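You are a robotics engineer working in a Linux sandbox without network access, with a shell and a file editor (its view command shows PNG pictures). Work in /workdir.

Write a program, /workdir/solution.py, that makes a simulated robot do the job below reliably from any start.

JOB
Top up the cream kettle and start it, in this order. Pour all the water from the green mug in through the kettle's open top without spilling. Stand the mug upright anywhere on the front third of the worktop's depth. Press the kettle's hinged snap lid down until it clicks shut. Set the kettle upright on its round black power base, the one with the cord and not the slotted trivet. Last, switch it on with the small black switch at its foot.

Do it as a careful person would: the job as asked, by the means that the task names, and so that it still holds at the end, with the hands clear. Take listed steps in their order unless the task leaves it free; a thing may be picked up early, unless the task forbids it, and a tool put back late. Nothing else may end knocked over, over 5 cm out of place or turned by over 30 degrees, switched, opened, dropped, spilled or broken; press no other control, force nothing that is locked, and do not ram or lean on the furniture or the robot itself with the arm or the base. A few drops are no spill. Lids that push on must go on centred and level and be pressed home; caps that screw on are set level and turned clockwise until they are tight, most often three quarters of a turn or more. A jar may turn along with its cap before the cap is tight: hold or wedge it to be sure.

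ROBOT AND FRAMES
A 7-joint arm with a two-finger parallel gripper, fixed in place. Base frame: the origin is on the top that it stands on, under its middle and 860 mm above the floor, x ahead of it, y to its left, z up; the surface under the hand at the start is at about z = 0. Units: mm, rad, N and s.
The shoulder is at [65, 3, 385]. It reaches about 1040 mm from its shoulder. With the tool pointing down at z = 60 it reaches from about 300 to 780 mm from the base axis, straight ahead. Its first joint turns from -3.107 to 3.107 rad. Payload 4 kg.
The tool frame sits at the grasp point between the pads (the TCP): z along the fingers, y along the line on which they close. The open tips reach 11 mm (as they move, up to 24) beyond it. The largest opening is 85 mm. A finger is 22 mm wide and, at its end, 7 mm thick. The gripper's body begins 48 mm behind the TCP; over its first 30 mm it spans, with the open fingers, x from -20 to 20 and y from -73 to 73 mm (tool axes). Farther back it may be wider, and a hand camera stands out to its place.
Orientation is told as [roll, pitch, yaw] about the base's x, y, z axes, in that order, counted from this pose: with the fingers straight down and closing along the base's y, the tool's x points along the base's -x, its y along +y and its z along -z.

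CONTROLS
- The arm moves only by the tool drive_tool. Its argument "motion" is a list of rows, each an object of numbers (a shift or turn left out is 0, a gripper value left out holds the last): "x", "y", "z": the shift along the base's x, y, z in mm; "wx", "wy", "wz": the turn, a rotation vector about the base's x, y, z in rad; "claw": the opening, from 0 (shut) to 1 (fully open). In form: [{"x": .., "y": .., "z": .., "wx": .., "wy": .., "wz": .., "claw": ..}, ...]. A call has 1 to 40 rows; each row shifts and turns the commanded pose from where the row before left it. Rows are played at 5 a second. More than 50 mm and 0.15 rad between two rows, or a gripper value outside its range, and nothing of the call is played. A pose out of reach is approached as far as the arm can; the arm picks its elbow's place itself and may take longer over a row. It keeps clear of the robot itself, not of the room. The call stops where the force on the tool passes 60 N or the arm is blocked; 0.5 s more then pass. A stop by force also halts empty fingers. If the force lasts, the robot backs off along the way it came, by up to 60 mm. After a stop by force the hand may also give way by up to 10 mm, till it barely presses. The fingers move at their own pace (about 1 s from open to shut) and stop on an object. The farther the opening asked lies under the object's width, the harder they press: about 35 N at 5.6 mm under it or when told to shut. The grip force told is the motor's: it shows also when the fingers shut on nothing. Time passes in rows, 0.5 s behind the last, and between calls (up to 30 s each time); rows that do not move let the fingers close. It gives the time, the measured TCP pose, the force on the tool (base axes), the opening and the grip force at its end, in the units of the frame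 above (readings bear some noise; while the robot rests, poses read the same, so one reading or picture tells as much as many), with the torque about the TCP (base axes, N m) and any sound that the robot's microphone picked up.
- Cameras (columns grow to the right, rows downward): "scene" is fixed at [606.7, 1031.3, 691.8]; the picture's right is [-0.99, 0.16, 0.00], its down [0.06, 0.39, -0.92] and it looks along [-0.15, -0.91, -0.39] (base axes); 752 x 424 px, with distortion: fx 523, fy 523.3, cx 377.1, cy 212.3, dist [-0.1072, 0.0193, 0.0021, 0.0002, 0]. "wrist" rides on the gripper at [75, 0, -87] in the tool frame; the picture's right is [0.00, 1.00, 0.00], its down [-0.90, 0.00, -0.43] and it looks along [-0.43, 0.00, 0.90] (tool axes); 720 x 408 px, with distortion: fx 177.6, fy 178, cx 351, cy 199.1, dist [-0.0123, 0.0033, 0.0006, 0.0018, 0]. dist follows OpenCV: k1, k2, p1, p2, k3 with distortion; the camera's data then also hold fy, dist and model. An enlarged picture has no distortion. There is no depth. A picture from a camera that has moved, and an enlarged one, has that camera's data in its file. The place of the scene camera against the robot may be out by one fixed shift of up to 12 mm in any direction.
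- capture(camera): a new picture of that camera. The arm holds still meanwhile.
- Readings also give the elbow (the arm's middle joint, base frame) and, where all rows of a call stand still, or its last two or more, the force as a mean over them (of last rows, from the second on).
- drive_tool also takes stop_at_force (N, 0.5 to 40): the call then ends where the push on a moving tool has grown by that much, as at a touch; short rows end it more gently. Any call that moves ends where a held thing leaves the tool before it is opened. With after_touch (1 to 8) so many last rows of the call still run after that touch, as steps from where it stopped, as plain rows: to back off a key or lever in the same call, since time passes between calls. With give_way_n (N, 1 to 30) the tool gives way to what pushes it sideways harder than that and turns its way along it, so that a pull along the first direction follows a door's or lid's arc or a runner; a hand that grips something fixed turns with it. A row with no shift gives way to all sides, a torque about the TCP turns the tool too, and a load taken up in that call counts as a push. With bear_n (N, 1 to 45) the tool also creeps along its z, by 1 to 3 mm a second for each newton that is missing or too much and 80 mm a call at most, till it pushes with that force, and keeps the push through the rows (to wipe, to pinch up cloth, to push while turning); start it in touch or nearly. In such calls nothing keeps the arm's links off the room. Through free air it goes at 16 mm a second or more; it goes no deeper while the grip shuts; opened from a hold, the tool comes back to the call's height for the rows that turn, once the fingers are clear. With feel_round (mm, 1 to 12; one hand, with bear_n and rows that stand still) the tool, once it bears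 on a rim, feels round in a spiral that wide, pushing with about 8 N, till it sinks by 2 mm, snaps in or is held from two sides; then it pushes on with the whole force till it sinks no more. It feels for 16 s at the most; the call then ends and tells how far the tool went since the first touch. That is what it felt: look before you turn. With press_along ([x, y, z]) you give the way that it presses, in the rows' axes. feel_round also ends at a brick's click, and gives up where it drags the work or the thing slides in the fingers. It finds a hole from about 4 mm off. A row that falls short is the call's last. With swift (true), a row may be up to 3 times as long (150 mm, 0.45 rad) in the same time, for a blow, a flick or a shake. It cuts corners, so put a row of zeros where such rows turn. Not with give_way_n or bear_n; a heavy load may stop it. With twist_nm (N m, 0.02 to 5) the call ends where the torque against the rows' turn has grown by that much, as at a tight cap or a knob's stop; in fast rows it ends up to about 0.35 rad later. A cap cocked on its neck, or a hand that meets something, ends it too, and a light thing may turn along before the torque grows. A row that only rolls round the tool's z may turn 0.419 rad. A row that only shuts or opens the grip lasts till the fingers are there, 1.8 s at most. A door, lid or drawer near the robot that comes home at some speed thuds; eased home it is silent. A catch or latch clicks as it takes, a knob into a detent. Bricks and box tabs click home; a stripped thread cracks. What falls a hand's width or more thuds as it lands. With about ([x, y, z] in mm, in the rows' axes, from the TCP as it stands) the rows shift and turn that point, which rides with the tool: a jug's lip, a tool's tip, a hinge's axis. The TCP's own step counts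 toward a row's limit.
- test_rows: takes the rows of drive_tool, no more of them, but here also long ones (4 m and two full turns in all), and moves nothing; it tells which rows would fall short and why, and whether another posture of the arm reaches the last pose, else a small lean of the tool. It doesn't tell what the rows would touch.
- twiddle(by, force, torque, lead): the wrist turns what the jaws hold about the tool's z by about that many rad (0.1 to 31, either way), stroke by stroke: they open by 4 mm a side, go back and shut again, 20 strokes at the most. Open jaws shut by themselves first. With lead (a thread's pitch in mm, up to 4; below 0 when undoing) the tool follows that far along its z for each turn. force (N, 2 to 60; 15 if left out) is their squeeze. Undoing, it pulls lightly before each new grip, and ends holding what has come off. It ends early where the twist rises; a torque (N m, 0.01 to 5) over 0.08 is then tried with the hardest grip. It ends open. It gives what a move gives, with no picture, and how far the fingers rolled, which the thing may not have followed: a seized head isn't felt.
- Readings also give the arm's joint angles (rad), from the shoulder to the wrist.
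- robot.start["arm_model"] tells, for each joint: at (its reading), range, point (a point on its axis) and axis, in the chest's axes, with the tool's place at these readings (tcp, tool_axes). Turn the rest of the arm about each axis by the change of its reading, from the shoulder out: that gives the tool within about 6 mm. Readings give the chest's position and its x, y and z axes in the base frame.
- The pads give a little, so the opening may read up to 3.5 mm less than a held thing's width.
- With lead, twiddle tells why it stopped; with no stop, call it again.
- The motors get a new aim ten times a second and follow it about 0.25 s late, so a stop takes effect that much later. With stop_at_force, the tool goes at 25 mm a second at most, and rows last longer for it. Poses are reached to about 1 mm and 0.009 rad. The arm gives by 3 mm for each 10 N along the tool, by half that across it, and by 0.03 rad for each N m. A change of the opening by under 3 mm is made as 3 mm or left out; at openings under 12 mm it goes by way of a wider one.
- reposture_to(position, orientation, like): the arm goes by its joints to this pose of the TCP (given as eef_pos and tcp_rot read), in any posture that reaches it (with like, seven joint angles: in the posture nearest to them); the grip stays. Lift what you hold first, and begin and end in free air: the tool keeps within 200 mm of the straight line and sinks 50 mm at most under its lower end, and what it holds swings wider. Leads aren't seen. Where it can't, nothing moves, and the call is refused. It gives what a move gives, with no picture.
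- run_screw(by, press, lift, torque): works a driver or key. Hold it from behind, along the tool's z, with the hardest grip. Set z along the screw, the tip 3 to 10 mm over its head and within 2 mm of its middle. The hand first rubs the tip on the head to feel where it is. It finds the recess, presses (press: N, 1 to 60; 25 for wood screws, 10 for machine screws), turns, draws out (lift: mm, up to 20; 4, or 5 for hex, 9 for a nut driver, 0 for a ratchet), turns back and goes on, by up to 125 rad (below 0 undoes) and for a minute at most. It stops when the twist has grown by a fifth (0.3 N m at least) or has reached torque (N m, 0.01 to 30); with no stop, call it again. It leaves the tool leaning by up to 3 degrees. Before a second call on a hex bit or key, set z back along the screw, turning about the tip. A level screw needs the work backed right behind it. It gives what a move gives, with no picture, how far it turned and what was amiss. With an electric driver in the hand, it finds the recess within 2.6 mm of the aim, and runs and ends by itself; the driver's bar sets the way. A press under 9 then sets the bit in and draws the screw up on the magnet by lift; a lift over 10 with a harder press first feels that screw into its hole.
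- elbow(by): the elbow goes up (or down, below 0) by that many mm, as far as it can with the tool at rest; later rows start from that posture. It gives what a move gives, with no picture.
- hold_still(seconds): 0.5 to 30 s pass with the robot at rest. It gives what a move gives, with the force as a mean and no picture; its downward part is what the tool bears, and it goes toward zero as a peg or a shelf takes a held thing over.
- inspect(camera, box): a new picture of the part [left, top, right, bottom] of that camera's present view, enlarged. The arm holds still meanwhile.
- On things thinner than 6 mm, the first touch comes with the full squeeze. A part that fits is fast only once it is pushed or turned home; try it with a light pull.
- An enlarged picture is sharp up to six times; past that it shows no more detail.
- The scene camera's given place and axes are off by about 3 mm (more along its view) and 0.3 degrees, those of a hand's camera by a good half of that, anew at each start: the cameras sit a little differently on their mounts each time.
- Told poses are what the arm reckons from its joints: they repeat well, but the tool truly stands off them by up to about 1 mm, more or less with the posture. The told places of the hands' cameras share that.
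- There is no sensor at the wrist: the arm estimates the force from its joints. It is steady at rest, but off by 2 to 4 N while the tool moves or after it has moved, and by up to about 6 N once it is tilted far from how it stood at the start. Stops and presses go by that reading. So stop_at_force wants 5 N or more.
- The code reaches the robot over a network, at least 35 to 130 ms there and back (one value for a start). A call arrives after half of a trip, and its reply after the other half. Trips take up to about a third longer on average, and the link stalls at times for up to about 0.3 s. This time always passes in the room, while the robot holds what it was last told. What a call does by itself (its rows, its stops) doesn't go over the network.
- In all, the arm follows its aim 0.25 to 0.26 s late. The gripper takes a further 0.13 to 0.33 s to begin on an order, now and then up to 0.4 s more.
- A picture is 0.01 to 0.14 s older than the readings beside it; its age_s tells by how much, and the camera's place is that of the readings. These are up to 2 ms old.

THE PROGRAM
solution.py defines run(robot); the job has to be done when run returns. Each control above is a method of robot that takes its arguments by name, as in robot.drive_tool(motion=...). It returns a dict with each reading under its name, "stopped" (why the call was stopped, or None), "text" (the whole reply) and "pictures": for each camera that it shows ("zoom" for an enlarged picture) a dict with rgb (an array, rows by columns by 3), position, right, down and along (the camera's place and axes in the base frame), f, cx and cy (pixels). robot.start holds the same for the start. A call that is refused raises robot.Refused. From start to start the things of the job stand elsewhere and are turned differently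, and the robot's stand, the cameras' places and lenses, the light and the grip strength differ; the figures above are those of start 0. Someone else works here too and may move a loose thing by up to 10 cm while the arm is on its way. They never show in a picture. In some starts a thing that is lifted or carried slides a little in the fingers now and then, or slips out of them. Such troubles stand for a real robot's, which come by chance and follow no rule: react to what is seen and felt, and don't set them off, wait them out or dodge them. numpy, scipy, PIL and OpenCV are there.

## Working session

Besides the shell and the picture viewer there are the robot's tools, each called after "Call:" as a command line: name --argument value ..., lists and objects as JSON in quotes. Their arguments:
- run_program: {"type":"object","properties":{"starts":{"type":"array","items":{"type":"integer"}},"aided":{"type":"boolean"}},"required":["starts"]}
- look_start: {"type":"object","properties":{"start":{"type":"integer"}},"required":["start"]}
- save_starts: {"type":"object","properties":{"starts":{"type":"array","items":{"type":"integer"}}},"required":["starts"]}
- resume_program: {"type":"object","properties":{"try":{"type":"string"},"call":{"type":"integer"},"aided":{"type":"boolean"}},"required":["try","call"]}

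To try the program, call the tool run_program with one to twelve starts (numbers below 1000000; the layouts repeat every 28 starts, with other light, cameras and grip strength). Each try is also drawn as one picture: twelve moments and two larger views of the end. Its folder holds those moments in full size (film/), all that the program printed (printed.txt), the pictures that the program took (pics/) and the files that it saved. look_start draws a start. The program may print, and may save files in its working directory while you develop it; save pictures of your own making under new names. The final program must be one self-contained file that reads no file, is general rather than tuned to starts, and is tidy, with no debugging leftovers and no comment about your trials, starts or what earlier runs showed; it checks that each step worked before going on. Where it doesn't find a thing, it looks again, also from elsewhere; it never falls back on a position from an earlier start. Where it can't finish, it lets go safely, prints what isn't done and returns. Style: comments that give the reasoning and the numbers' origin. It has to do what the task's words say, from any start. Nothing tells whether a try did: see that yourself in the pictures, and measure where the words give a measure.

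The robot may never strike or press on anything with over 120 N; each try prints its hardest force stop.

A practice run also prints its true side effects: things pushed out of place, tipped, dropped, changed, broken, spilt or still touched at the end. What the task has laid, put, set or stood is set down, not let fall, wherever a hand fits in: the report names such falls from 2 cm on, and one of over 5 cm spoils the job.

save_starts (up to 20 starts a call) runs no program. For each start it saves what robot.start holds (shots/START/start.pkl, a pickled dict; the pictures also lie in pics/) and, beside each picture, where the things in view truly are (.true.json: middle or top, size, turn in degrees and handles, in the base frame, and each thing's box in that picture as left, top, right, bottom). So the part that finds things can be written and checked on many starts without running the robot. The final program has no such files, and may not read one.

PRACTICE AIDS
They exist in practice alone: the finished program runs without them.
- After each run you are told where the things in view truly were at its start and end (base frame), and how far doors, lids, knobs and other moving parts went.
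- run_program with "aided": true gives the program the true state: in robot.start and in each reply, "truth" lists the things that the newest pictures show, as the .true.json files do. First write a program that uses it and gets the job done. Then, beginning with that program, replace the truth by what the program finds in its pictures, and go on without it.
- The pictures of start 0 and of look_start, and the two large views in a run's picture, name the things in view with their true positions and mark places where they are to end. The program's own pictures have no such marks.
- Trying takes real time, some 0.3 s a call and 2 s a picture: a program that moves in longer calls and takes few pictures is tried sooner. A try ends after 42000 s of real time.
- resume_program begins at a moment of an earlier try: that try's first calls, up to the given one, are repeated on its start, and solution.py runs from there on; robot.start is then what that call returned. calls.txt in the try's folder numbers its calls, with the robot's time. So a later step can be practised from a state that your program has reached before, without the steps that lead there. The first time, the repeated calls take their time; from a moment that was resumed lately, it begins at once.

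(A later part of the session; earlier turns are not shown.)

```bash
cd /workdir && cat src/e_hand.py src/h_job.py
```

```text
# ---------------------------------------------------------------- the robot's controls

FINGERS_DOWN = np.diag([-1.0, 1, -1])  # the tool's axes at roll, pitch and yaw 0
ROW_TIME, MOST_ROWS = 0.2, 40


class Hand:
    """Moves in terms of poses, and keeps the latest readings."""

    def __init__(self, robot):
        self.robot, self.arm, self.clicks = robot, Arm(robot.start), 0
        self.note(robot.start)

    def note(self, reply):
        turn = Rotation.from_euler("xyz", reply["tcp_rot"]).as_matrix()
        self.tool = pose(reply["eef_pos"], turn @ FINGERS_DOWN)
        self.q, self.width = np.array(reply["joint angles"]), reply["grip_width"]
        self.squeeze, self.stopped = reply["finger_force"], reply.get("stopped")
        self.clicks += str(reply.get("heard")).count("click")

    def wait(self, seconds=0.5):
        self.note(self.robot.hold_still(seconds=seconds))

    def open_to(self, width):
        self.note(self.robot.drive_tool(motion=[{"claw": width / FULL_OPENING}]))

    def glide(self, path, speed=150.0, swing=0.5, **options):
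        """Along the poses, at no more than these mm and rad a second, easing in and out.
        Rows count from the measured pose, which makes up for the arm's sag under a load.
        Tells whether the end was reached."""
        path = np.concatenate([self.tool[None], np.reshape(path, (-1, 4, 4))])
        shift, turn = (np.linalg.norm(v, axis=-1) for v in gap_between(path[:-1], path[1:]))
        due = np.r_[0, np.cumsum(np.maximum(shift / speed, turn / swing) / ROW_TIME + 1e-6)]
        calls = int(np.ceil(due[-1] / (MOST_ROWS - 3)))
        count = int(np.ceil(due[-1] / calls)) + 2
        ease = np.minimum(3, np.minimum(np.arange(count) + 1, count - np.arange(count)))
        for call in range(calls):
            at = np.interp((call + np.r_[0, np.cumsum(ease)] / ease.sum()) * due[-1] / calls,
                           due, np.arange(len(path)))
            before = np.minimum(at.astype(int), len(path) - 2)
            poses = part_way(path[before], path[before + 1], at - before)
            rows = np.concatenate(gap_between(poses[:-1], poses[1:]), 1).tolist()
            self.note(self.robot.drive_tool(
                motion=[dict(zip(("x", "y", "z", "wx", "wy", "wz"), row)) for row in rows], **options))
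            if self.stopped:
                return False
        return True

    def move(self, path, *pace, **options):
        """A glide on which nothing should be met."""
        goal = np.reshape(path, (-1, 4, 4))[-1]
        if not self.glide(path, *pace, **options):
            raise Trouble(f"a move was stopped: {self.stopped}")
        if np.linalg.norm(place_of(goal) - place_of(self.tool)) > 12:
            raise Trouble("a move fell short")

    def travel(self, world, posture, goal):
        """By the joints to a posture, in hops so short that the arm keeps to the route."""
        route = find_route(self.arm, world, self.q, posture, max(self.width, 0))
        for a, b in zip(route, route[1:]):
            for q in np.linspace(a, b, 2 + int(np.abs(b - a).max() / 0.6))[1:]:
                tool = self.arm.forward(q)[0]
                turn = Rotation.from_matrix(tool[:3, :3] @ FINGERS_DOWN).as_euler("xyz")
                self.note(self.robot.reposture_to(
                    position=place_of(tool).tolist(), orientation=turn.tolist(), like=q.tolist()))
                if self.stopped:
                    raise Trouble(f"the arm was stopped on its way: {self.stopped}")
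        if np.linalg.norm(place_of(goal) - place_of(self.tool)) > 2:
            self.move(goal)
# ---------------------------------------------------------------- the job

TRIES = 6  # for each step
BLUR = (5.0, 4 * DEG)  # the mug's pose in the hand is measured no better than this
SLID = (12.0, 10 * DEG)  # a thing that moves more than this in the fingers is gripped anew
MOVED = (10.0, 10 * DEG)  # a thing that is farther than this from its place needs a new plan
# The weaker the fingers' squeeze (N), the more aslant the kettle's 1.7 N m wedge its handle.
SQUEEZES, WEDGES = [18, 22, 34, 42], np.array([34, 28, 15, 8]) * DEG


def differ(a, b, limits):
    return any(np.linalg.norm(gap) > limit for gap, limit in zip(gap_between(a, b), limits))


class Job:
    def __init__(self, robot):
        self.hand, self.world = Hand(robot), World()
        self.arm, self.eyes = self.hand.arm, Eyes(robot, self.hand)
        self.held = None  # the name of what is in the hand
        self.grip = self.hold = None  # the tool's pose in that thing's frame: as taken, and now
        self.wedge = None  # the angle of the kettle's handle between the pads, while it is lifted
        self.strength = SQUEEZES[0]  # the fingers' squeeze, as felt on the last thing
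        self.trail = None  # the path by which the hand came near to a thing
        self.setbacks = 0  # in the present step

    # ------------------------------------------------------------ looking

    def look(self, *needed):
        """Measures the hold and the things named anew, and notes if another thing has moved."""
        world, eyes, lifted = self.world, self.eyes, {}
        eyes.look()
        if self.held:
            thing = eyes.in_hand(self.held, world.but(**{self.held: self.in_air()}))
            if thing is None:
                raise Trouble(f"the {self.held} is not seen in the hand")
            hold, lifted = inverse(thing) @ self.hand.tool, {self.held: thing}
            if self.held == "kettle" or differ(hold, self.hold, BLUR):
                self.hold = hold
        for name in ("mug", "kettle", "base"):
            if name in needed:
                found, world.lid = eyes.find(name, world)
                if found is None:
                    raise Trouble(f"the {name} is not seen standing anywhere")
                setattr(world, name, found)
            elif name != self.held and getattr(world, name) is not None:
                setattr(world, name, eyes.watch(name, world.but(**lifted)))

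    def view(self, points, steep):
        """With each setback, the place to look from is picked more freely."""
        self.go(self.plan(view_ways(points, steep, 0.15 + 0.3 * self.setbacks), "look"), FULL_OPENING)

    def survey(self, *needed):
        """From above the front third, finds the worktop's corner and the things named."""
        world, eyes = self.world, self.eyes
        if world.room is None:
            eyes.look()
            world.room = eyes.room(None)
        if world.room is None:
            # Turning about the upright is safe wherever the hand is.
            self.hand.move(about(place_of(self.hand.tool), 50 * DEG * UP) @ self.hand.tool)
            raise Trouble("the worktop's corner is not seen")
        self.view(carried(world.room, choices([-600, -400, -200, 0], [-DEPTH / 3, 0], [0, 150]).T), 0.6)
        eyes.look()
        closer = eyes.room(world.room)
        world.room = world.room if closer is None else closer
        self.look(*needed)

    def find_base(self):
        """From above the back of the worktop, then from right above the base."""
        world = self.world
        self.view(carried(world.room, choices([-550, -300, -50], [-700, -400], [0]).T), 0.6)
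        self.look("base")
        aslant = self.eyes.pictures[0]
        self.view(ring(190, 0, 12, place_of(world.base)), 3)
        self.look("base")
        world.tall = self.eyes.tall(world, [aslant, self.eyes.pictures[0]])

    # ------------------------------------------------------------ moving

    def plan(self, ways, what, from_here=False):
        plan = best_way(self.arm, self.world, ways, self.hand.q if from_here else None, self.hand.q)
        if plan is None:
            raise Trouble(f"there is no clear way to {what}")
        return plan

    def go(self, plan, opening):
        self.hand.travel(self.world, plan.posture, plan.paths[0][0])
        if abs(self.hand.width - opening) > 3:
            self.hand.open_to(opening)

    def come_to(self, name, plan, opening):
        """To the start of a plan. Gives its paths, mended for where the thing is now seen."""
        planned = getattr(self.world, name)
        self.go(plan, opening)
        self.look(name)
        seen = getattr(self.world, name)
        if differ(planned, seen, MOVED):
            raise Trouble(f"the {name} has been moved")
        return [seen @ inverse(planned) @ path for path in plan.paths]

    def retreat(self):
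        """Back along the trail, from the point of it where the hand is."""
        trail, self.trail = self.trail, None
        if trail is not None:
            shift, turn = (np.linalg.norm(v, axis=-1) for v in gap_between(trail, self.hand.tool))
            self.hand.move(trail[max(np.argmin(shift + 200 * turn) - 1, 0)::-1], 100)

    def in_air(self):
        """The pose of what is held."""
        if self.wedge is not None:
            # What the bar prises open beyond the hand's roll, the kettle tips forward by.
            wedge = wedge_at(self.hand.width)
            self.hold = about(place_of(self.hold), (wedge - self.wedge) * EY) @ self.hold
            self.wedge = wedge
        return self.hand.tool @ inverse(self.hold)

    def grasp(self, name, paths):
        hand = self.hand
        self.trail = np.concatenate(paths[:2])
        hand.move(paths[0])
        hand.move(paths[1], stop_at_force=12)
        hand.open_to(0)
        if abs(hand.width - GRIP_WIDTH[name]) > 6:
            hand.open_to(OPENING[name])
            raise Trouble(f"the fingers did not close on the {name}")
        self.grip = self.hold = inverse(getattr(self.world, name)) @ hand.tool
        self.held, self.trail, self.strength = name, None, hand.squeeze

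    def carry(self, place, yaw, *pace):
        """The held thing to an upright pose."""
        self.in_air()
        self.hand.move(upright(place, yaw) @ self.hold, *pace)

    def check_hold(self):
        if self.hand.width < GRIP_WIDTH[self.held] - 8:
            raise Trouble(f"the {self.held} has slipped out")
        self.look()
        if self.held == "mug" and differ(self.grip, self.hold, SLID):
            raise Trouble("the mug has slid in the fingers")

    def set_down(self, z):
        """Straight down till what is below takes the weight. At 8 mm a second the stop's lag
        of a quarter second adds 2 mm, which the arm's give turns into some 10 N."""
        thing = self.in_air()
        goal = upright(place_of(thing), yaw_of(thing))
        if thing[2, 3] > z + 14:
            self.hand.move(at_height(goal, z + 14) @ self.hold, 25, stop_at_force=9)
        if self.hand.glide(at_height(goal, z - 20) @ self.hold, 8, stop_at_force=7):
            raise Trouble(f"the {self.held} met nothing to stand on")

    def let_go(self, z):
        """The kettle's handle may have slid or tipped in the fingers, so they first go back
        to their place on it; else the inner one could hook its bend."""
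        name, hand, thing = self.held, self.hand, self.in_air()
        thing = at_height(upright(place_of(thing), yaw_of(thing)), z)
        setattr(self.world, name, thing)
        hand.open_to(min(max(OPENING[name], hand.width + 14), FULL_OPENING))
        if self.wedge is not None:
            hand.glide(thing @ self.grip, 25, 0.3)
            hand.open_to(OPENING[name])
        self.held = self.wedge = None
        self.trail = chain(backed(hand.tool, STAND_OFF), hand.tool, steps=6)[0]
        hand.move(self.trail[0], stop_at_force=10)
        self.trail = None

    def put_down(self, here):
        """On the front third. What has to be lifted first may settle anew in the fingers, so
        the rest of the way is planned again after that."""
        name = self.held
        for _ in range(2):
            grip = self.hold if self.wedge is None else self.grip
            lift, *paths = self.plan(down_ways(self.world, name, self.in_air(), grip, self.hold, here),
                                     f"put the {name} down", True).paths
            rise = lift[-1, 2, 3] - self.hand.tool[2, 3]
            self.hand.move(lift, 60, 0.4)
            if rise < HOVER:
                break
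            self.look()
        self.hand.move(np.concatenate(paths[:2]), 100, 0.4)
        with suppress(Trouble):
            self.look()
        self.set_down(0)
        self.let_go(0)

    def shift(self, name, goal, plan):
        paths = self.come_to(name, plan, OPENING[name])
        self.grasp(name, paths)
        if name == "mug":
            self.hand.move(raised(self.hand.tool, HOVER), 40)
            self.check_hold()
            self.hand.move(paths[2], 80)
            self.set_down(0)
        else:
            # With its handle raised a little, the kettle rides on the far edge of its foot
            # and can't be pulled over.
            self.hand.move(raised(np.concatenate([self.hand.tool[None], paths[2]]), 6), 50, 0.3)
            self.hand.move(paths[2][-1], 15)
        self.let_go(0)
        self.look(name)

    def make_ready(self, name, ways_in, limit):
        """Gives a plan for a step. Where none costs less than the limit, first stands the thing
        where one is better; the limit eases with each place weighed and each shift made."""
        world, arm = self.world, self.arm
        for limit in (limit, limit + 0.7, np.inf):
            best, better = best_way(arm, world, ways_in(world), near=self.hand.q, patience=8), None
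            for rank, goal in enumerate(goals(world, name)):
                if best and best.cost < limit + 0.08 * rank:
                    break
                shift = best_way(arm, world, shift_ways(world, name, goal), near=self.hand.q, patience=3)
                then = world.but(**{name: goal})
                step = shift and best_way(arm, then, ways_in(then), patience=6)
                if step and not (best and best.cost < step.cost + 0.3):
                    best, better = step, (goal, shift)
            if better:
                self.shift(name, *better)
            elif best:
                return best
        raise Trouble(f"there is no clear way to take the {name}")

    def press(self, paths, forces):
        """Presses with growing force till a click comes. The arm gives by up to 5 mm for each
        10 N, so it aims that much deeper; the last push is a plain one, of some 50 N."""
        hand = self.hand
        self.trail = np.concatenate(paths[:2])
        hand.move(self.trail, 80)
        for force in forces + [None]:
            hand.glide(raised(paths[2], -25), 8, **({"stop_at_force": force} if force else {}))
            hand.glide(paths[1], 40)  # this only unloads the arm, where no stop has done so
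            hand.move(paths[1], 40)
            if hand.clicks:
                break
        self.retreat()

    def free_hand(self):
        """Draws back from where it went wrong, and puts down what is held."""
        self.retreat()
        if self.held and self.hand.width < GRIP_WIDTH[self.held] - 8:
            self.held = self.wedge = None
            self.hand.move(raised(backed(self.hand.tool, STAND_OFF), 20), 50)
        if self.held:
            with suppress(Trouble):
                self.look()
            if self.held == "kettle" and self.over_base(self.in_air()):
                self.set_down(BASE_SEAT)
                self.let_go(BASE_SEAT)
            else:
                self.put_down(here=True)

    # ------------------------------------------------------------ the steps

    def pour(self):
        world, hand = self.world, self.hand
        if world.lid < LID_OPEN / 2:
            raise Trouble("the lid is not open")
        plan = self.make_ready("mug", lambda w: pour_ways(w, w.mug), 1.9)
        paths = self.come_to("mug", plan, FULL_OPENING)
        self.grasp("mug", paths)
        hand.move(paths[2][0], 40)
        hand.move(paths[2][1:], 120)
        self.check_hold()
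        for _ in range(TRIES):
            kettle, hold = world.kettle, self.hold
            over, tilt = self.plan(pour_ways(world, self.in_air(), hold), "pour", True).paths
            hand.move(over, 120, 0.4)
            self.check_hold()
            if not (differ(kettle, world.kettle, MOVED) or differ(hold, self.hold, (8, 8 * DEG))):
                break
        else:
            raise Trouble("the kettle does not stay in its place")
        # No water comes up to 45 degrees, so there is time for a last look.
        self.trail, wet = tilt, 3 + np.searchsorted(POUR_TILT, 45 * DEG)
        hand.move(tilt[:wet], 100, 20 * DEG)
        self.check_hold()
        if differ(kettle, world.kettle, MOVED):
            raise Trouble("the kettle has been moved")
        hand.move(tilt[wet:], 100, 20 * DEG)
        hand.wait(2.5)
        self.look()
        if tilt_of(self.in_air()) < 102 * DEG:
            raise Trouble("the mug was not tipped far enough to be empty")

    def stand_mug(self):
        self.retreat()
        if self.held:
            self.look()
            self.put_down(here=False)
        self.look("mug")
        if abs(place_of(inverse(self.world.room) @ self.world.mug)[1] + DEPTH / 6) > DEPTH / 6 - MUG_RADIUS:
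            for goal in goals(self.world, "mug"):
                plan = best_way(self.arm, self.world, shift_ways(self.world, "mug", goal), patience=3)
                if plan:
                    self.shift("mug", goal, plan)
                    return self.stand_mug()
            raise Trouble("the mug can't be brought to the front third")

    def shut_lid(self):
        world, hand = self.world, self.hand
        if world.lid > LID_OPEN / 2 and not hand.clicks:
            paths = self.come_to("kettle", self.plan(lid_ways(world), "push the lid over"), 0)
            self.trail = np.concatenate(paths[:2])
            hand.move(self.trail, 80)
            hand.move(paths[2], stop_at_force=10)
            self.trail = None
            hand.move(raised(backed(hand.tool, 40), 20))
            self.look("kettle")
            if world.lid > LID_OPEN / 2:
                raise Trouble("the lid did not fall")
        if not hand.clicks:
            self.press(self.come_to("kettle", self.plan(lid_ways(world), "press the lid"), 0), [18, 38])
        if not hand.clicks:
            raise Trouble("the lid did not click")
        world.lid = 0

    def seat_kettle(self):
        world, hand = self.world, self.hand
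        if world.base is None or np.linalg.norm(place_of(world.kettle) - place_of(world.base)) > 150:
            self.find_base()
        elif self.over_base(world.kettle):
            return
        yaw_costs = base_yaw_costs(self.arm, world)
        wedge = np.interp(self.strength, SQUEEZES, WEDGES)
        holds = wedged(WRENCH_GRIPS, wedge)
        plan = self.make_ready("kettle", lambda w: kettle_ways(w, yaw_costs, w.kettle, WRENCH_GRIPS, holds), 1.1)
        paths = self.come_to("kettle", plan, OPENING["kettle"])
        self.grasp("kettle", paths)
        # The handle comes up first; then the roll lifts the far edge of the foot.
        self.hold, self.wedge = wedged(self.grip, wedge), wedge
        hand.move(np.array([raised(hand.tool, 12), raised(world.kettle, 16) @ self.hold]), 20, 0.3)
        hand.move(paths[2], 80)
        # The kettle settles in the fingers as it travels, so over the base it is planned anew.
        for _ in range(2):
            self.check_hold()
            ways = kettle_ways(world, yaw_costs, self.in_air(), self.grip[None], self.hold[None], True)
            over, down = self.plan(ways, "reach the base", True).paths[:2]
            hand.move(over, 100, 0.35)
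        hand.move(down, 50, 0.2)
        self.check_hold()
        self.carry(place_of(world.base) + (BASE_SEAT + HOVER) * UP, yaw_of(self.in_air()), 50, 0.2)
        self.set_down(BASE_SEAT)
        self.let_go(BASE_SEAT)
        self.look("kettle")
        if not self.over_base(world.kettle):
            raise Trouble("the kettle does not sit on its base")

    def over_base(self, kettle):
        """Kettle and base are each measured to about 5 mm."""
        base = self.world.base
        return base is not None and np.hypot(*place_of(inverse(base) @ kettle)[:2]) < 12

    def switch_on(self):
        world, hand = self.world, self.hand
        if not hand.clicks:
            self.press(self.come_to("kettle", self.plan(switch_ways(world), "press the switch"), 0), [12, 25, 38])
        if not hand.clicks:
            raise Trouble("the switch did not click")


def run(robot):
    job = Job(robot)
    steps = [("pour the water", job.pour, ("mug", "kettle")), ("stand the mug", job.stand_mug, ("mug",)),
             ("shut the lid", job.shut_lid, ("kettle",)),
             ("set the kettle on its base", job.seat_kettle, ("kettle",)),
             ("switch it on", job.switch_on, ("kettle",))]
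    for done, (what, step, things) in enumerate(steps):
        job.hand.clicks = 0
        for job.setbacks in range(TRIES):
            try:
                if job.setbacks or not done:
                    job.free_hand()
                    job.survey(*things)
                step()
                break
            except (Trouble, robot.Refused) as trouble:
                print(f"Trying to {what}: {trouble}.")
        else:
            with suppress(Trouble, robot.Refused):
                job.free_hand()
            with suppress(Trouble, robot.Refused):
                if job.held:  # no free place was in reach, so right where it is
                    job.set_down(0)
                    job.let_go(0)
            print("Not done:", "; ".join(what for what, _, _ in steps[done:]))
            return
    print("Done.")
```

```bash
cd /workdir && cat src/f_models.py src/g_eyes.py
```

```text
# ---------------------------------------------------------------- how the things look
# A mesh is a stack of four-cornered faces, each with the colour that it shows. Unlike the
# shapes above, which are rounded up, the meshes follow the outlines as closely as they can.

GREEN, CREAM, DARK, PALE, VAGUE, NOTHING = range(6)  # what is vague shines and has no sure edge
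Mesh = namedtuple("Mesh", "faces colours")


def joined(*meshes):
    return Mesh(*(np.concatenate(part) for part in zip(*meshes)))


def placed(frame, mesh):
    return Mesh(carried(frame, mesh.faces), mesh.colours)


def skin(rings, colour):
    """Faces between rings of points, cut so short that nearer ones can be drawn over farther."""
    rings = np.concatenate([np.linspace(a, b, 1 + int(np.linalg.norm(a - b, axis=1).max() / 18), False)
                            for a, b in zip(rings, rings[1:])] + [rings[-1][None]])
    beside = np.roll(rings, -1, 1)
    faces = np.stack([rings[:-1], beside[:-1], beside[1:], rings[1:]], 2).reshape(-1, 4, 3)
    return Mesh(faces, np.full(len(faces), colour))


def lathe(profile, colour, count=36, middle=(0, 0, 0)):
    """A round shape from its (radius, height) pairs, told from the outside's bottom up."""
    return skin([ring(radius, z, count, middle) for radius, z in profile], colour)


def tube(line, thick, wide, colour):
    """A bar along a line in the x-z plane, with half its thickness and half its width."""
    frames = aimed(line, np.gradient(line, axis=0), EY)
    return skin(carried(frames, ring(1, 0, 12) * [wide, thick, 0]), colour)


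def block(low, high, colour):
    outline = np.array([[0, 0, 0], [1, 0, 0], [1, 1, 0], [0, 1, 0.0]])
    shut = outline * [0, 1, 0] + 0.5 * EX
    return skin(low + np.array([shut, outline, outline + UP, shut + UP]) * np.subtract(high, low), colour)


@cache
def kettle_mesh(lid):
    cover = lathe([(0, 192), (52, 192), (52, 197), (59, 197), (59, 200.5), (40, 204.5), (0, 208)], DARK)
    cover.faces[..., 0] = np.maximum(cover.faces[..., 0], -42)
    knob = lathe([(5.5, 207), (5.5, 217), (12, 219), (12, 224.5), (8, 226.5), (0, 226.5)], DARK, 12, KNOB * EX)
    switch = joined(block([98, -12.7, 18], [126, 12.7, 24], DARK), block([76, -4, 19], [100, 4, 24], DARK))
    return joined(lathe([(0, 0), (79, 0), (77, 15)], DARK),  # foot
                  lathe([(77.5, 15), (60, 194)], CREAM),  # body
                  lathe([(59.7, 194), (59.7, 195.7), (56.7, 195.7)], PALE),  # steel rim
                  lathe([(56.7, 195.7), (60, 110), (0, 110)], DARK),  # inside
                  lathe([(12, 160), (26, 197), (0, 197)], VAGUE, 12, -53 * EX),  # steel spout
                  block([57.7, -13.4, 197], [63.7, 13.4, 203], DARK),  # hinge
                  tube(KETTLE_HANDLE, 11.2, 11.4, DARK), placed(switch_frame(), switch),
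                  placed(lid_frame(lid), joined(cover, knob)))


MUG_MESH = joined(lathe([(0, 0), (36.5, 0), (37.2, 6), (40.5, 94), (37.5, 95.4)], GREEN),
                  lathe([(37.5, 95.4), (35.3, 94), (35.3, 9)], PALE),
                  lathe([(35.3, 9), (0, 9)], DARK), tube(MUG_HANDLE, 5.1, 7.1, GREEN))
BASE_MESH = lathe([(90.5, 0), (90.5, 20), (85.6, 23.5), (80, BASE_SEAT), (0, BASE_SEAT)], DARK)


def mesh_of(name, lid):
    return {"mug": MUG_MESH, "base": BASE_MESH}.get(name) or kettle_mesh(lid)
# ---------------------------------------------------------------- seeing

STEPS = np.arange(-24, 25)  # places across an outline at which the picture's edges are rated
# About a third of what a true edge of each colour rates; a model that wants an edge where
# there is none loses that much.
CHANCE = np.array([0.25, 0.2, 0.25, 0.12])
Outline = namedtuple("Outline", "points across colours length")
# A match's evidence is the sum of its outlines' ratings, its quality their mean.
Match = namedtuple("Match", "pose shift evidence quality lengths")
NO_MATCH = Match(None, None, -np.inf, 0, None)


def colour_maps(rgb, white):
    """How green, how cream and how dark each pixel is against the worktop's colour. The
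    mug has 0.4 more green than it, the kettle 0.08 less blue; wood is redder than either."""
    r, g, b = np.moveaxis(cv2.GaussianBlur((rgb / white).astype(np.float32), (0, 0), 0.6), -1, 0)
    light = (r + 2 * g + b) / 4
    green = (g - np.maximum(r, b)) / (g + 0.15) / 0.25
    cream = (np.minimum(r + 0.02, g) - b - 3 * np.maximum(r - g, 0)) / (g + 0.1) / 0.07
    cream = (np.clip(cv2.GaussianBlur(cream, (0, 0), 1), 0, 1) * np.clip(4 * light - 1.2, 0, 1)
             * np.clip(1.5 - 3 * green, 0, 1))
    return np.dstack([np.clip(green, 0, 1), cream, np.clip(1.2 - light, 0, 1.2)])


def rated(fall, colours):
    """How well edges suit an outline, from the fall of the colour maps across them: by the
    fall in its own colour, and less by any change, since gloss can hide the colour."""
    own = np.einsum("ijk,ik->ij", fall, np.eye(4, 3, dtype=np.float32)[colours])
    change = np.hypot(fall[..., GREEN], fall[..., DARK])
    return 0.65 * own / np.hypot(own, 0.25) + 0.35 * change / np.hypot(change, 0.15) - CHANCE[colours, None]


class Picture:
    def __init__(self, data, white):
        self.rgb, self.maps = data["rgb"], colour_maps(data["rgb"], white)
        self.eye = self.told = np.array(data["position"])
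        self.axes = np.array([data["right"], data["down"], data["along"]]).T
        self.f, self.middle = np.array([data["f"], data["fy"]]), np.array([data["cx"], data["cy"]])
        self.dist, self.size = data["dist"], np.array(self.rgb.shape[1::-1])
        self.robot = self.cover = np.full(self.size[::-1], FAR, np.float32)

    def distorted(self, xy):
        k1, k2, p1, p2, k3 = self.dist
        r2 = (xy ** 2).sum(-1, keepdims=True)
        return xy * (1 + r2 * (k1 + r2 * (k2 + r2 * k3)) + 2 * (xy @ [p2, p1])[..., None]) + r2 * [p2, p1]

    def project(self, points):
        """Pixels; what is behind the camera or far beside the picture lands just outside it."""
        p = (points - self.eye) @ self.axes
        xy = p[..., :2] / np.maximum(p[..., 2:], 1e-3)
        beside = np.abs(xy * self.f / (0.8 * self.size))
        xy /= np.maximum(np.maximum(beside[..., :1], beside[..., 1:]), 1)
        return self.distorted(xy) * self.f + self.middle

    def rays(self, pixels):
        xy = seen = (pixels - self.middle) / self.f
        for _ in range(5):
            xy = xy + seen - self.distorted(xy)
        return unit(xy @ self.axes.T[:2] + self.axes[:, 2])

    def far(self, points):
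        return np.linalg.norm(points - self.eye, axis=-1)

    def scale(self, points):
        """Pixels to the mm at these points."""
        return self.f[0] / max(np.median((points - self.eye) @ self.axes[:, 2]), 50)

    def read(self, image, pixels, far):
        """An image's values at a table of pixels, and whether what is that far away shows there."""
        values, cover = (cv2.remap(layer, pixels.astype(np.float32), None, cv2.INTER_LINEAR)
                         for layer in (image, self.cover))
        return values, cover > far

    def read_at(self, image, points):
        return self.read(image, self.project(points), self.far(points))

    def draw(self, faces, colours, corner=0, zoom=1, size=None):
        """The distance and the colour of the nearest face at each pixel of a part of the picture."""
        toward = faces.mean(1) - self.eye
        outward = np.cross(faces[:, 2] - faces[:, 0], faces[:, 3] - faces[:, 1])
        shown = ((toward * outward).sum(1) < 0) & ((faces - self.eye) @ self.axes[:, 2] > 5).all(1)
        far, colours = np.linalg.norm(toward[shown], axis=1), colours[shown]
        corners = np.rint((self.project(faces[shown]) - corner) * zoom * 16).astype(np.int32)
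        canvas = np.full((*(self.size if size is None else size)[::-1], 2), [FAR, NOTHING], np.float32)
        for i in np.argsort(-far):
            cv2.fillConvexPoly(canvas, corners[i], (far[i], float(colours[i])), shift=4)
        return canvas[..., 0], canvas[..., 1]

    def hide(self, parts):
        """Notes which pixels the robot's balls cover, and from what distance on."""
        discs = carried(aimed(parts[:, :3], self.eye - parts[:, :3], self.axes[:, 1] + 0.01),
                        times(parts[:, 3:], ring(1.05, 0, 10)))
        self.robot = self.cover = cv2.erode(self.draw(discs, np.zeros(len(parts)))[0], np.ones((5, 5)))

    def outline(self, mesh, most=600):
        """Points on the borders of a mesh's colours, the directions from inside to outside in
        the picture, and how many pixels of border each point stands for."""
        pixels = np.clip(self.project(mesh.faces[::3, 0]), 0, self.size)
        corner, size = pixels.min(0) - 8, np.ptp(pixels, axis=0) + 16
        zoom = max(most / 3 / size.max(), 1)
        far, colour = self.draw(*mesh, corner, zoom, (size * zoom).astype(int))
        far, sure = cv2.erode(far, None), cv2.dilate(np.uint8(colour == VAGUE), None) == 0
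        found = []
        for c in (GREEN, CREAM, DARK, PALE):
            mask = np.uint8(colour == c)
            y, x = np.nonzero((mask > cv2.erode(mask, None)) & sure)
            soft = cv2.GaussianBlur(np.float32(mask), (0, 0), 1.2)
            found.append(np.column_stack([x, y, far[y, x], np.full(len(x), c)] + [
                -cv2.Sobel(soft, -1, *d)[y, x] for d in ((1, 0), (0, 1))]))
        found = np.vstack(found)
        found = found[np.hypot(found[:, 4], found[:, 5]) > 0.6]
        every = 1 + len(found) // most
        pixels, far, colours, across = np.split(found[::every], [2, 3, 4], 1)
        return Outline(self.eye + far * self.rays(pixels / zoom + corner), unit(across),
                       colours[:, 0].astype(int), every / zoom)

    def ratings(self, outline, step):
        """The ratings at places across an outline, `step` pixels apart, and the length that shows."""
        pixels = self.project(outline.points)[:, None] + times(STEPS * step, outline.across[:, None])
        maps, free = self.read(self.maps, pixels, self.far(outline.points)[:, None])
        blur, free = max(1.5, 0.9 / step), ndimage.minimum_filter1d(free, 5)
        shown = free[:, -STEPS[0]]
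        ratings = rated(-2.5 * blur * ndimage.gaussian_filter1d(maps, blur, 1, 1), outline.colours)
        return ratings * free * shown[:, None] * outline.length, shown.sum() * outline.length

    def scan(self, mesh, guesses, shifts):
        """The evidence for each of some poses close together, moved by each of the shifts."""
        blur = np.clip(4 * self.scale(place_of(guesses) + 80 * UP), 1.2, 5)
        soft = cv2.GaussianBlur(self.maps, (0, 0), blur)
        falls = np.dstack([cv2.Sobel(soft, -1, *d, scale=-2.5 * blur / 8) for d in ((1, 0), (0, 1))])
        evidence = np.zeros((len(guesses), len(shifts)))
        for i, guess in enumerate(guesses):
            outline = self.outline(placed(guess, mesh), 160)
            if len(outline.points):
                fall, free = self.read_at(falls, outline.points[:, None] + shifts)
                fall = (outline.across[:, None, None].astype(np.float32) @ fall.reshape(*free.shape, 2, 3))[:, :, 0]
                evidence[i] = (rated(fall, outline.colours) * free).sum(0) * outline.length
        return evidence


def nudged(frame, by):
    return frame @ pose(by[..., :3], turned(by[..., 3:6]))


def fit(pictures, mesh, guess, spread, reaches):
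    """Moves a mesh so that its outlines lie on the pictures' edges. `spread` tells how far
    it is likely to be off (three shifts, three turns) and how far the last picture's camera
    is. Each round looks `reach` mm to either side of the outlines, takes their motion as
    linear, and climbs by drawing samples ever closer around the best ones."""
    off, home, spread = np.zeros(9), pictures[-1].eye, np.array(spread)
    units = np.array([1, 1, 1, 0.014, 0.014, 0.014, 1, 1, 1])  # each moves an outline about 1 mm
    for reach in reaches:
        pictures[-1].eye, frame = home + off[6:], nudged(guess, off)
        slopes, ratings, lengths = [np.zeros((1, 9))], [np.zeros((1, len(STEPS)))], np.zeros(len(pictures))
        for i, picture in enumerate(pictures):
            outline = picture.outline(placed(frame, mesh))
            if len(outline.points):
                moved = carried(nudged(guess, off + np.diag(units)) @ inverse(frame), outline.points)
                moved[6:] -= np.eye(3)[:, None] * (picture is pictures[-1])
                step = max(reach * picture.scale(outline.points) / 16, 0.3)
                motion = picture.project(moved) - picture.project(outline.points)
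                rating, lengths[i] = picture.ratings(outline, step)
                slopes.append((motion * outline.across).sum(-1).T / step)
                ratings.append(rating)
        slopes, ratings = np.vstack(slopes), np.vstack(ratings)
        rows = np.arange(len(slopes)) * len(STEPS)
        best, scatter = np.zeros(9), np.diag(np.minimum(spread / units, reach / 2))
        for blur in (4, 3, 2, 1, 0.5, 0.5):
            tries = best + RANDOM.normal(size=(300, 9)) @ scatter
            at = np.clip(np.rint(tries @ slopes.T).astype(int) - STEPS[0], 0, len(STEPS) - 1) + rows
            evidence = ndimage.gaussian_filter1d(ratings, blur).ravel()[at].sum(1)
            evidence -= 2 * (((off + tries * units) / (spread + 1e-9)) ** 2).sum(1)
            top = tries[np.argsort(-evidence)[:30]]
            best = top.mean(0)
            scatter = np.linalg.qr((top - best) / np.sqrt(30) * 1.25, "r")
        off += best * units
    pictures[-1].eye = home
    return Match(nudged(guess, off), home + off[6:] - pictures[-1].told, evidence.max(),
                 evidence.max() / max(lengths.sum(), 100), lengths)


def best_of(matches):
    return max([NO_MATCH, *matches], key=lambda match: match.evidence)


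def robot_balls(hand):
    """The hand, the arm's links and the stand's post and plate, as far as they hide things."""
    fingers = hand_balls(np.clip(hand.width, 0, FULL_OPENING))
    joints = hand.arm.forward(hand.q)[1][[1, 1, 3, 5]] * [[1, 1, 0], [1, 1, 1], [1, 1, 1], [1, 1, 1]]
    return np.vstack([np.column_stack([carried(hand.tool, fingers[:, :3]), fingers[:, 3]]),
                      balls(np.linspace(joints[:-1], joints[1:], 12), 60),
                      balls(np.linspace([-62, 175, 100], [-62, 175, 900], 24), 45),
                      balls(choices(range(-80, 110, 26), range(-105, 205, 28), [80]).T, 28)])


def darkening(picture, frames, ends, across):
    """For each frame and each of many lines side by side, how surely a picture turns darker
    across that line. `across` holds the lines' offsets, in even steps."""
    lines = np.linspace(*ends, 30)[:, None] + across
    light = np.log(picture.rgb.mean(2, np.float32) + 8)
    light, free = (values.reshape(-1, *lines.shape[:2])
                   for values in picture.read_at(light, carried(frames, lines.reshape(-1, 3))))
    fall = -ndimage.gaussian_filter1d(light, 1.5, 2, 1) / np.linalg.norm(across[1] - across[0])
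    return (np.tanh(30 * fall) * ndimage.minimum_filter1d(free, 9, 2)).mean(1)


def square(half, step, z=0):
    side = np.arange(-half, half + 1, step)
    return choices(side, side, [z]).T


FLOOR, TOP_THICKNESS = -860.0, 30.0
# An outline that lies on its thing rates 0.2 to 0.5 on average, one on other things 0.1.
GOOD, FAIR = 0.25, 0.14
TILE = 128  # the worktop is searched in squares so small that a thing looks alike all over each
# The inner faces of the open pads, where they show on average.
PADS = joined(*[block([-11, y - 0.2, -26], [11, y + 0.2, 11], DARK) for y in (-44, 44)])


class Eyes:
    """Finds things in a pair of pictures. Neither camera is quite where it is told to be:
    the wrist's is placed by the fingers that it sees, the scene's by things that both see."""

    def __init__(self, robot, hand):
        self.robot, self.hand = robot, hand
        self.whites, self.pictures, self.overviews = [128, 128], [], []
        self.mounts, self.shift = [], np.zeros(3)

    def look(self):
        wrist, scene = self.pictures = [Picture(self.robot.capture(camera=camera)["pictures"][camera], white)
                                        for camera, white in zip(("wrist", "scene"), self.whites)]
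        tool = self.hand.tool
        if self.hand.width > FULL_OPENING - 1:
            pads = fit([wrist], PADS, tool, [3, 3, 3, 0, 0, 0, 0, 0, 0], (6, 3, 1.5))
            if pads.quality > GOOD:
                self.mounts.append(-place_of(inverse(tool) @ pads.pose))
        wrist.eye = wrist.told + tool[:3, :3] @ np.median(self.mounts or [np.zeros(3)], 0)
        scene.eye = scene.told + self.shift
        for picture in self.pictures:
            picture.hide(robot_balls(self.hand))

    def room(self, room):
        """The room's frame by the dark floor beside the worktop's front edge and at the side
        wall's foot, and by the gap at the worktop's end, in all overviews from the wrist."""
        self.overviews.append(self.pictures[0])
        # Without a guess: the arm faces roughly along the worktop, with the wall just in reach.
        rounds = [(75, 330, 8), (3, 45, 1.5)] if room is None else [(3, 45, 1.5)]
        room = pose([800, 100, 0]) if room is None else room
        for turn, reach, step in rounds:
            frames = upright((0, 0, 0), np.linspace(-turn, turn, 61) * DEG) @ room
            offsets, front, side = np.arange(-reach, reach, step), 0, 0
            for picture in self.overviews:
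                z = -TOP_THICKNESS * (carried(inverse(room), picture.eye[None])[0, 1] > 0)
                front += darkening(picture, frames, [[-650, 0, z], [-100, 0, z]], times(offsets, EY))
                side += (darkening(picture, frames, [[0, -700, 0], [0, -10, 0]], times(offsets, EX)) / 2
                         - darkening(picture, frames, [[0, 150, FLOOR], [0, 1100, FLOOR]], times(offsets, EX)))
            i = np.argmax(front.max(1) + side.max(1))
            room = frames[i] @ pose([offsets[side[i].argmax()], offsets[front[i].argmax()], 0])
        self.score = np.array([front[i].max(), side[i].max()]) / len(self.overviews)
        if min(front[i].max(), side[i].max()) < 0.25:  # a line in full view gives 0.6 to 1
            return None
        # The brighter half of the front third is bare worktop, which stands for white.
        spots = carried(room, choices(range(-640, -30, 20), range(-230, -20, 20), [0]).T)
        for i, picture in enumerate(self.pictures):
            colours, free = picture.read_at(picture.rgb, spots[None])
            if free.sum() > 30:
                light = colours[free].sum(1)
                self.whites[i] = np.median(colours[free][light >= np.median(light)], 0)
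        return room

    def mind_others(self, name, world):
        """Lets the mug and the kettle hide what is behind them."""
        others = [placed(getattr(world, other), mesh_of(other, world.lid)) for other in ("mug", "kettle")
                  if other != name and getattr(world, other) is not None]
        for picture in self.pictures:
            picture.cover = picture.robot
            if others:
                picture.cover = np.minimum(picture.robot, cv2.erode(picture.draw(*joined(*others))[0], None))

    def scanned(self, mesh, place, yaws, shifts):
        """The best evidence among these turns at these shifts from a place, and that pose."""
        evidence = sum(picture.scan(mesh, upright(place, yaws), shifts) for picture in self.pictures)
        turn, shift = np.unravel_index(evidence.argmax(), evidence.shape)
        return evidence.max(), upright(place + shifts[shift], yaws[turn])

    def search(self, name, world, tiles):
        """The best match in the squares round these places, by a coarse scan, then a fine one."""
        mesh, turns = mesh_of(name, world.lid), np.arange(0, 1 if name == "base" else 360) * DEG
        coarse = [self.scanned(mesh, tile, turns[::45], square(TILE / 2, 8)) for tile in tiles]
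        coarse.sort(key=lambda pair: -pair[0])
        fine = [self.scanned(mesh, place_of(guess), turns[::10], square(18, 6))[1] for _, guess in coarse[:3]]
        matches = [self.refined(name, world, guess) for guess in fine]
        return best_of(match for match in matches if name != "base" or self.plain_black(match.pose))

    def plain_black(self, disc):
        """The base has a seventh of the worktop's brightness all over; the trivet is grey,
        and striped by its slots. The wrist's picture is the sharper one."""
        for picture in self.pictures:
            maps, free = picture.read_at(picture.maps, carried(disc, square(44, 4, BASE_SEAT))[None])
            if free.mean() > 0.3:
                return np.percentile(maps[free][:, DARK], 10) > 0.9
        return False

    def refined(self, name, world, guess, reaches=(16, 8, 4)):
        on_base = (name == "kettle" and world.base is not None
                   and np.hypot(*place_of(inverse(world.base) @ guess)[:2]) < BASE_RADIUS)
        return fit(self.pictures, mesh_of(name, world.lid), at_height(guess, BASE_SEAT * on_base),
                   [10, 10, 0, 0, 0, 0.1 * (name != "base"), 5, 5, 5], reaches)

    def find(self, name, world):
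        """Measures a standing thing; if it is not where it was, searches outward from there.
        Gives its pose or None, and the lid's angle."""
        self.mind_others(name, world)
        known = getattr(world, name)
        lids = (world.lid, LID_OPEN + LID_AJAR - world.lid) if name == "kettle" and world.lid else (world.lid,)

        def with_lids(guess):
            return [(self.refined(name, world.but(lid=lid), guess), lid) for lid in lids if guess is not None]

        tiles = carried(world.room, choices(np.arange(-80, -800, -TILE), np.arange(-70, -700, -TILE), [0]).T)
        likely = (place_of(known) if known is not None
                  else carried(world.room, np.array([[-300, -600 if name == "base" else 100, 0]]))[0])
        tiles = tiles[np.argsort(np.linalg.norm(tiles - likely, axis=1))]
        found = [(NO_MATCH, world.lid)] + with_lids(known)
        for some in np.split(tiles, [8, 18]):
            if best_of(match for match, _ in found).quality < GOOD:
                found += with_lids(self.search(name, world, some).pose)
        match, lid = max(found, key=lambda pair: pair[0].evidence)
        self.match = match
        if match.quality < FAIR:
            return None, world.lid
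        if match.quality > GOOD and match.lengths.min() > 200:
            self.shift = match.shift
        return match.pose, lid

    def watch(self, name, world):
        """The new pose of a thing that is clearly no longer where it stood, else the old one."""
        self.mind_others(name, world)
        known = getattr(world, name)
        still = self.match = fit(self.pictures, mesh_of(name, world.lid), known, [2, 2, 0, 0, 0, 0.02, 3, 3, 3], (4,))
        if still.quality > GOOD or still.lengths.sum() < 100:
            return known
        other = best_of([self.search(name, world, place_of(known) + square(TILE / 2, TILE)),
                         self.refined(name, world, known)])
        self.other = other
        return other.pose if other.quality > FAIR and other.evidence > 1.4 * max(still.evidence, 0) + 60 else known

    def in_hand(self, name, world):
        """The pose of the held thing, which may have slid and turned about the pads."""
        self.mind_others(name, world)
        tool = self.hand.tool
        hold = inverse(tool) @ getattr(world, name)
        mesh, spread = placed(hold, mesh_of(name, world.lid)), [6, 3, 4, 0.1, 0.1, 0.1, 3, 3, 3]
        best = fit(self.pictures, mesh, tool, spread, (12, 6, 3))
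        for _ in range(3):
            if best.quality < GOOD:
                guesses = nudged(tool, RANDOM.normal(size=(12, 6)) * [14, 3, 8, 0.08, 0.2, 0.08])
                rough = best_of([best] + [fit(self.pictures, mesh, guess, spread, (20, 8)) for guess in guesses])
                best = fit(self.pictures, mesh, rough.pose, spread, (6, 3))
        self.match = best
        return best.pose @ hold if best.quality > FAIR else None

    def tall(self, world, pictures):
        """A function that tells how far points are, sideways, from tall things near the base.
        A spot is low if a picture shows the board's wood, or the grey of worktop or trivet,
        through it at the height at which the food is widest."""
        half, cell = 330, 3
        middle, count = place_of(world.base), 2 * half // cell + 1
        spots = square(half, cell, CLUTTER / 2).reshape(count, count, 3)
        low = np.hypot(spots[..., 0], spots[..., 1]) < BASE_RADIUS + 13
        for picture in pictures:
            colours, free = picture.read_at(cv2.blur(picture.rgb / self.whites[0], (3, 3)), middle + spots)
            r, g, b = np.moveaxis(colours, -1, 0)
            wood = (b < 0.74 * r) & (b < 0.9 * g) & (r > 1.1 * g)
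            grey = (g > 0.22) & (np.ptp(colours, axis=-1) < 0.03 + 0.05 * g)
            bare = ndimage.binary_closing(free & (wood | grey))
            low |= ndimage.binary_opening(bare, iterations=7)  # without the glints on the food
        # Peeling 15 mm off the rest removes the cord and shadows; 12 mm more are put back on.
        core = cell * ndimage.distance_transform_edt(~low) > 15
        side = cell * (ndimage.distance_transform_edt(~core) - ndimage.distance_transform_edt(core)) - 15 - 12

        def distance(p):
            off = (p - middle)[..., :2]
            inside = ndimage.map_coordinates(side, np.moveaxis(off + half, -1, 0) / cell, order=1)
            return np.minimum(inside, half - np.linalg.norm(off, axis=-1))

        return distance
```

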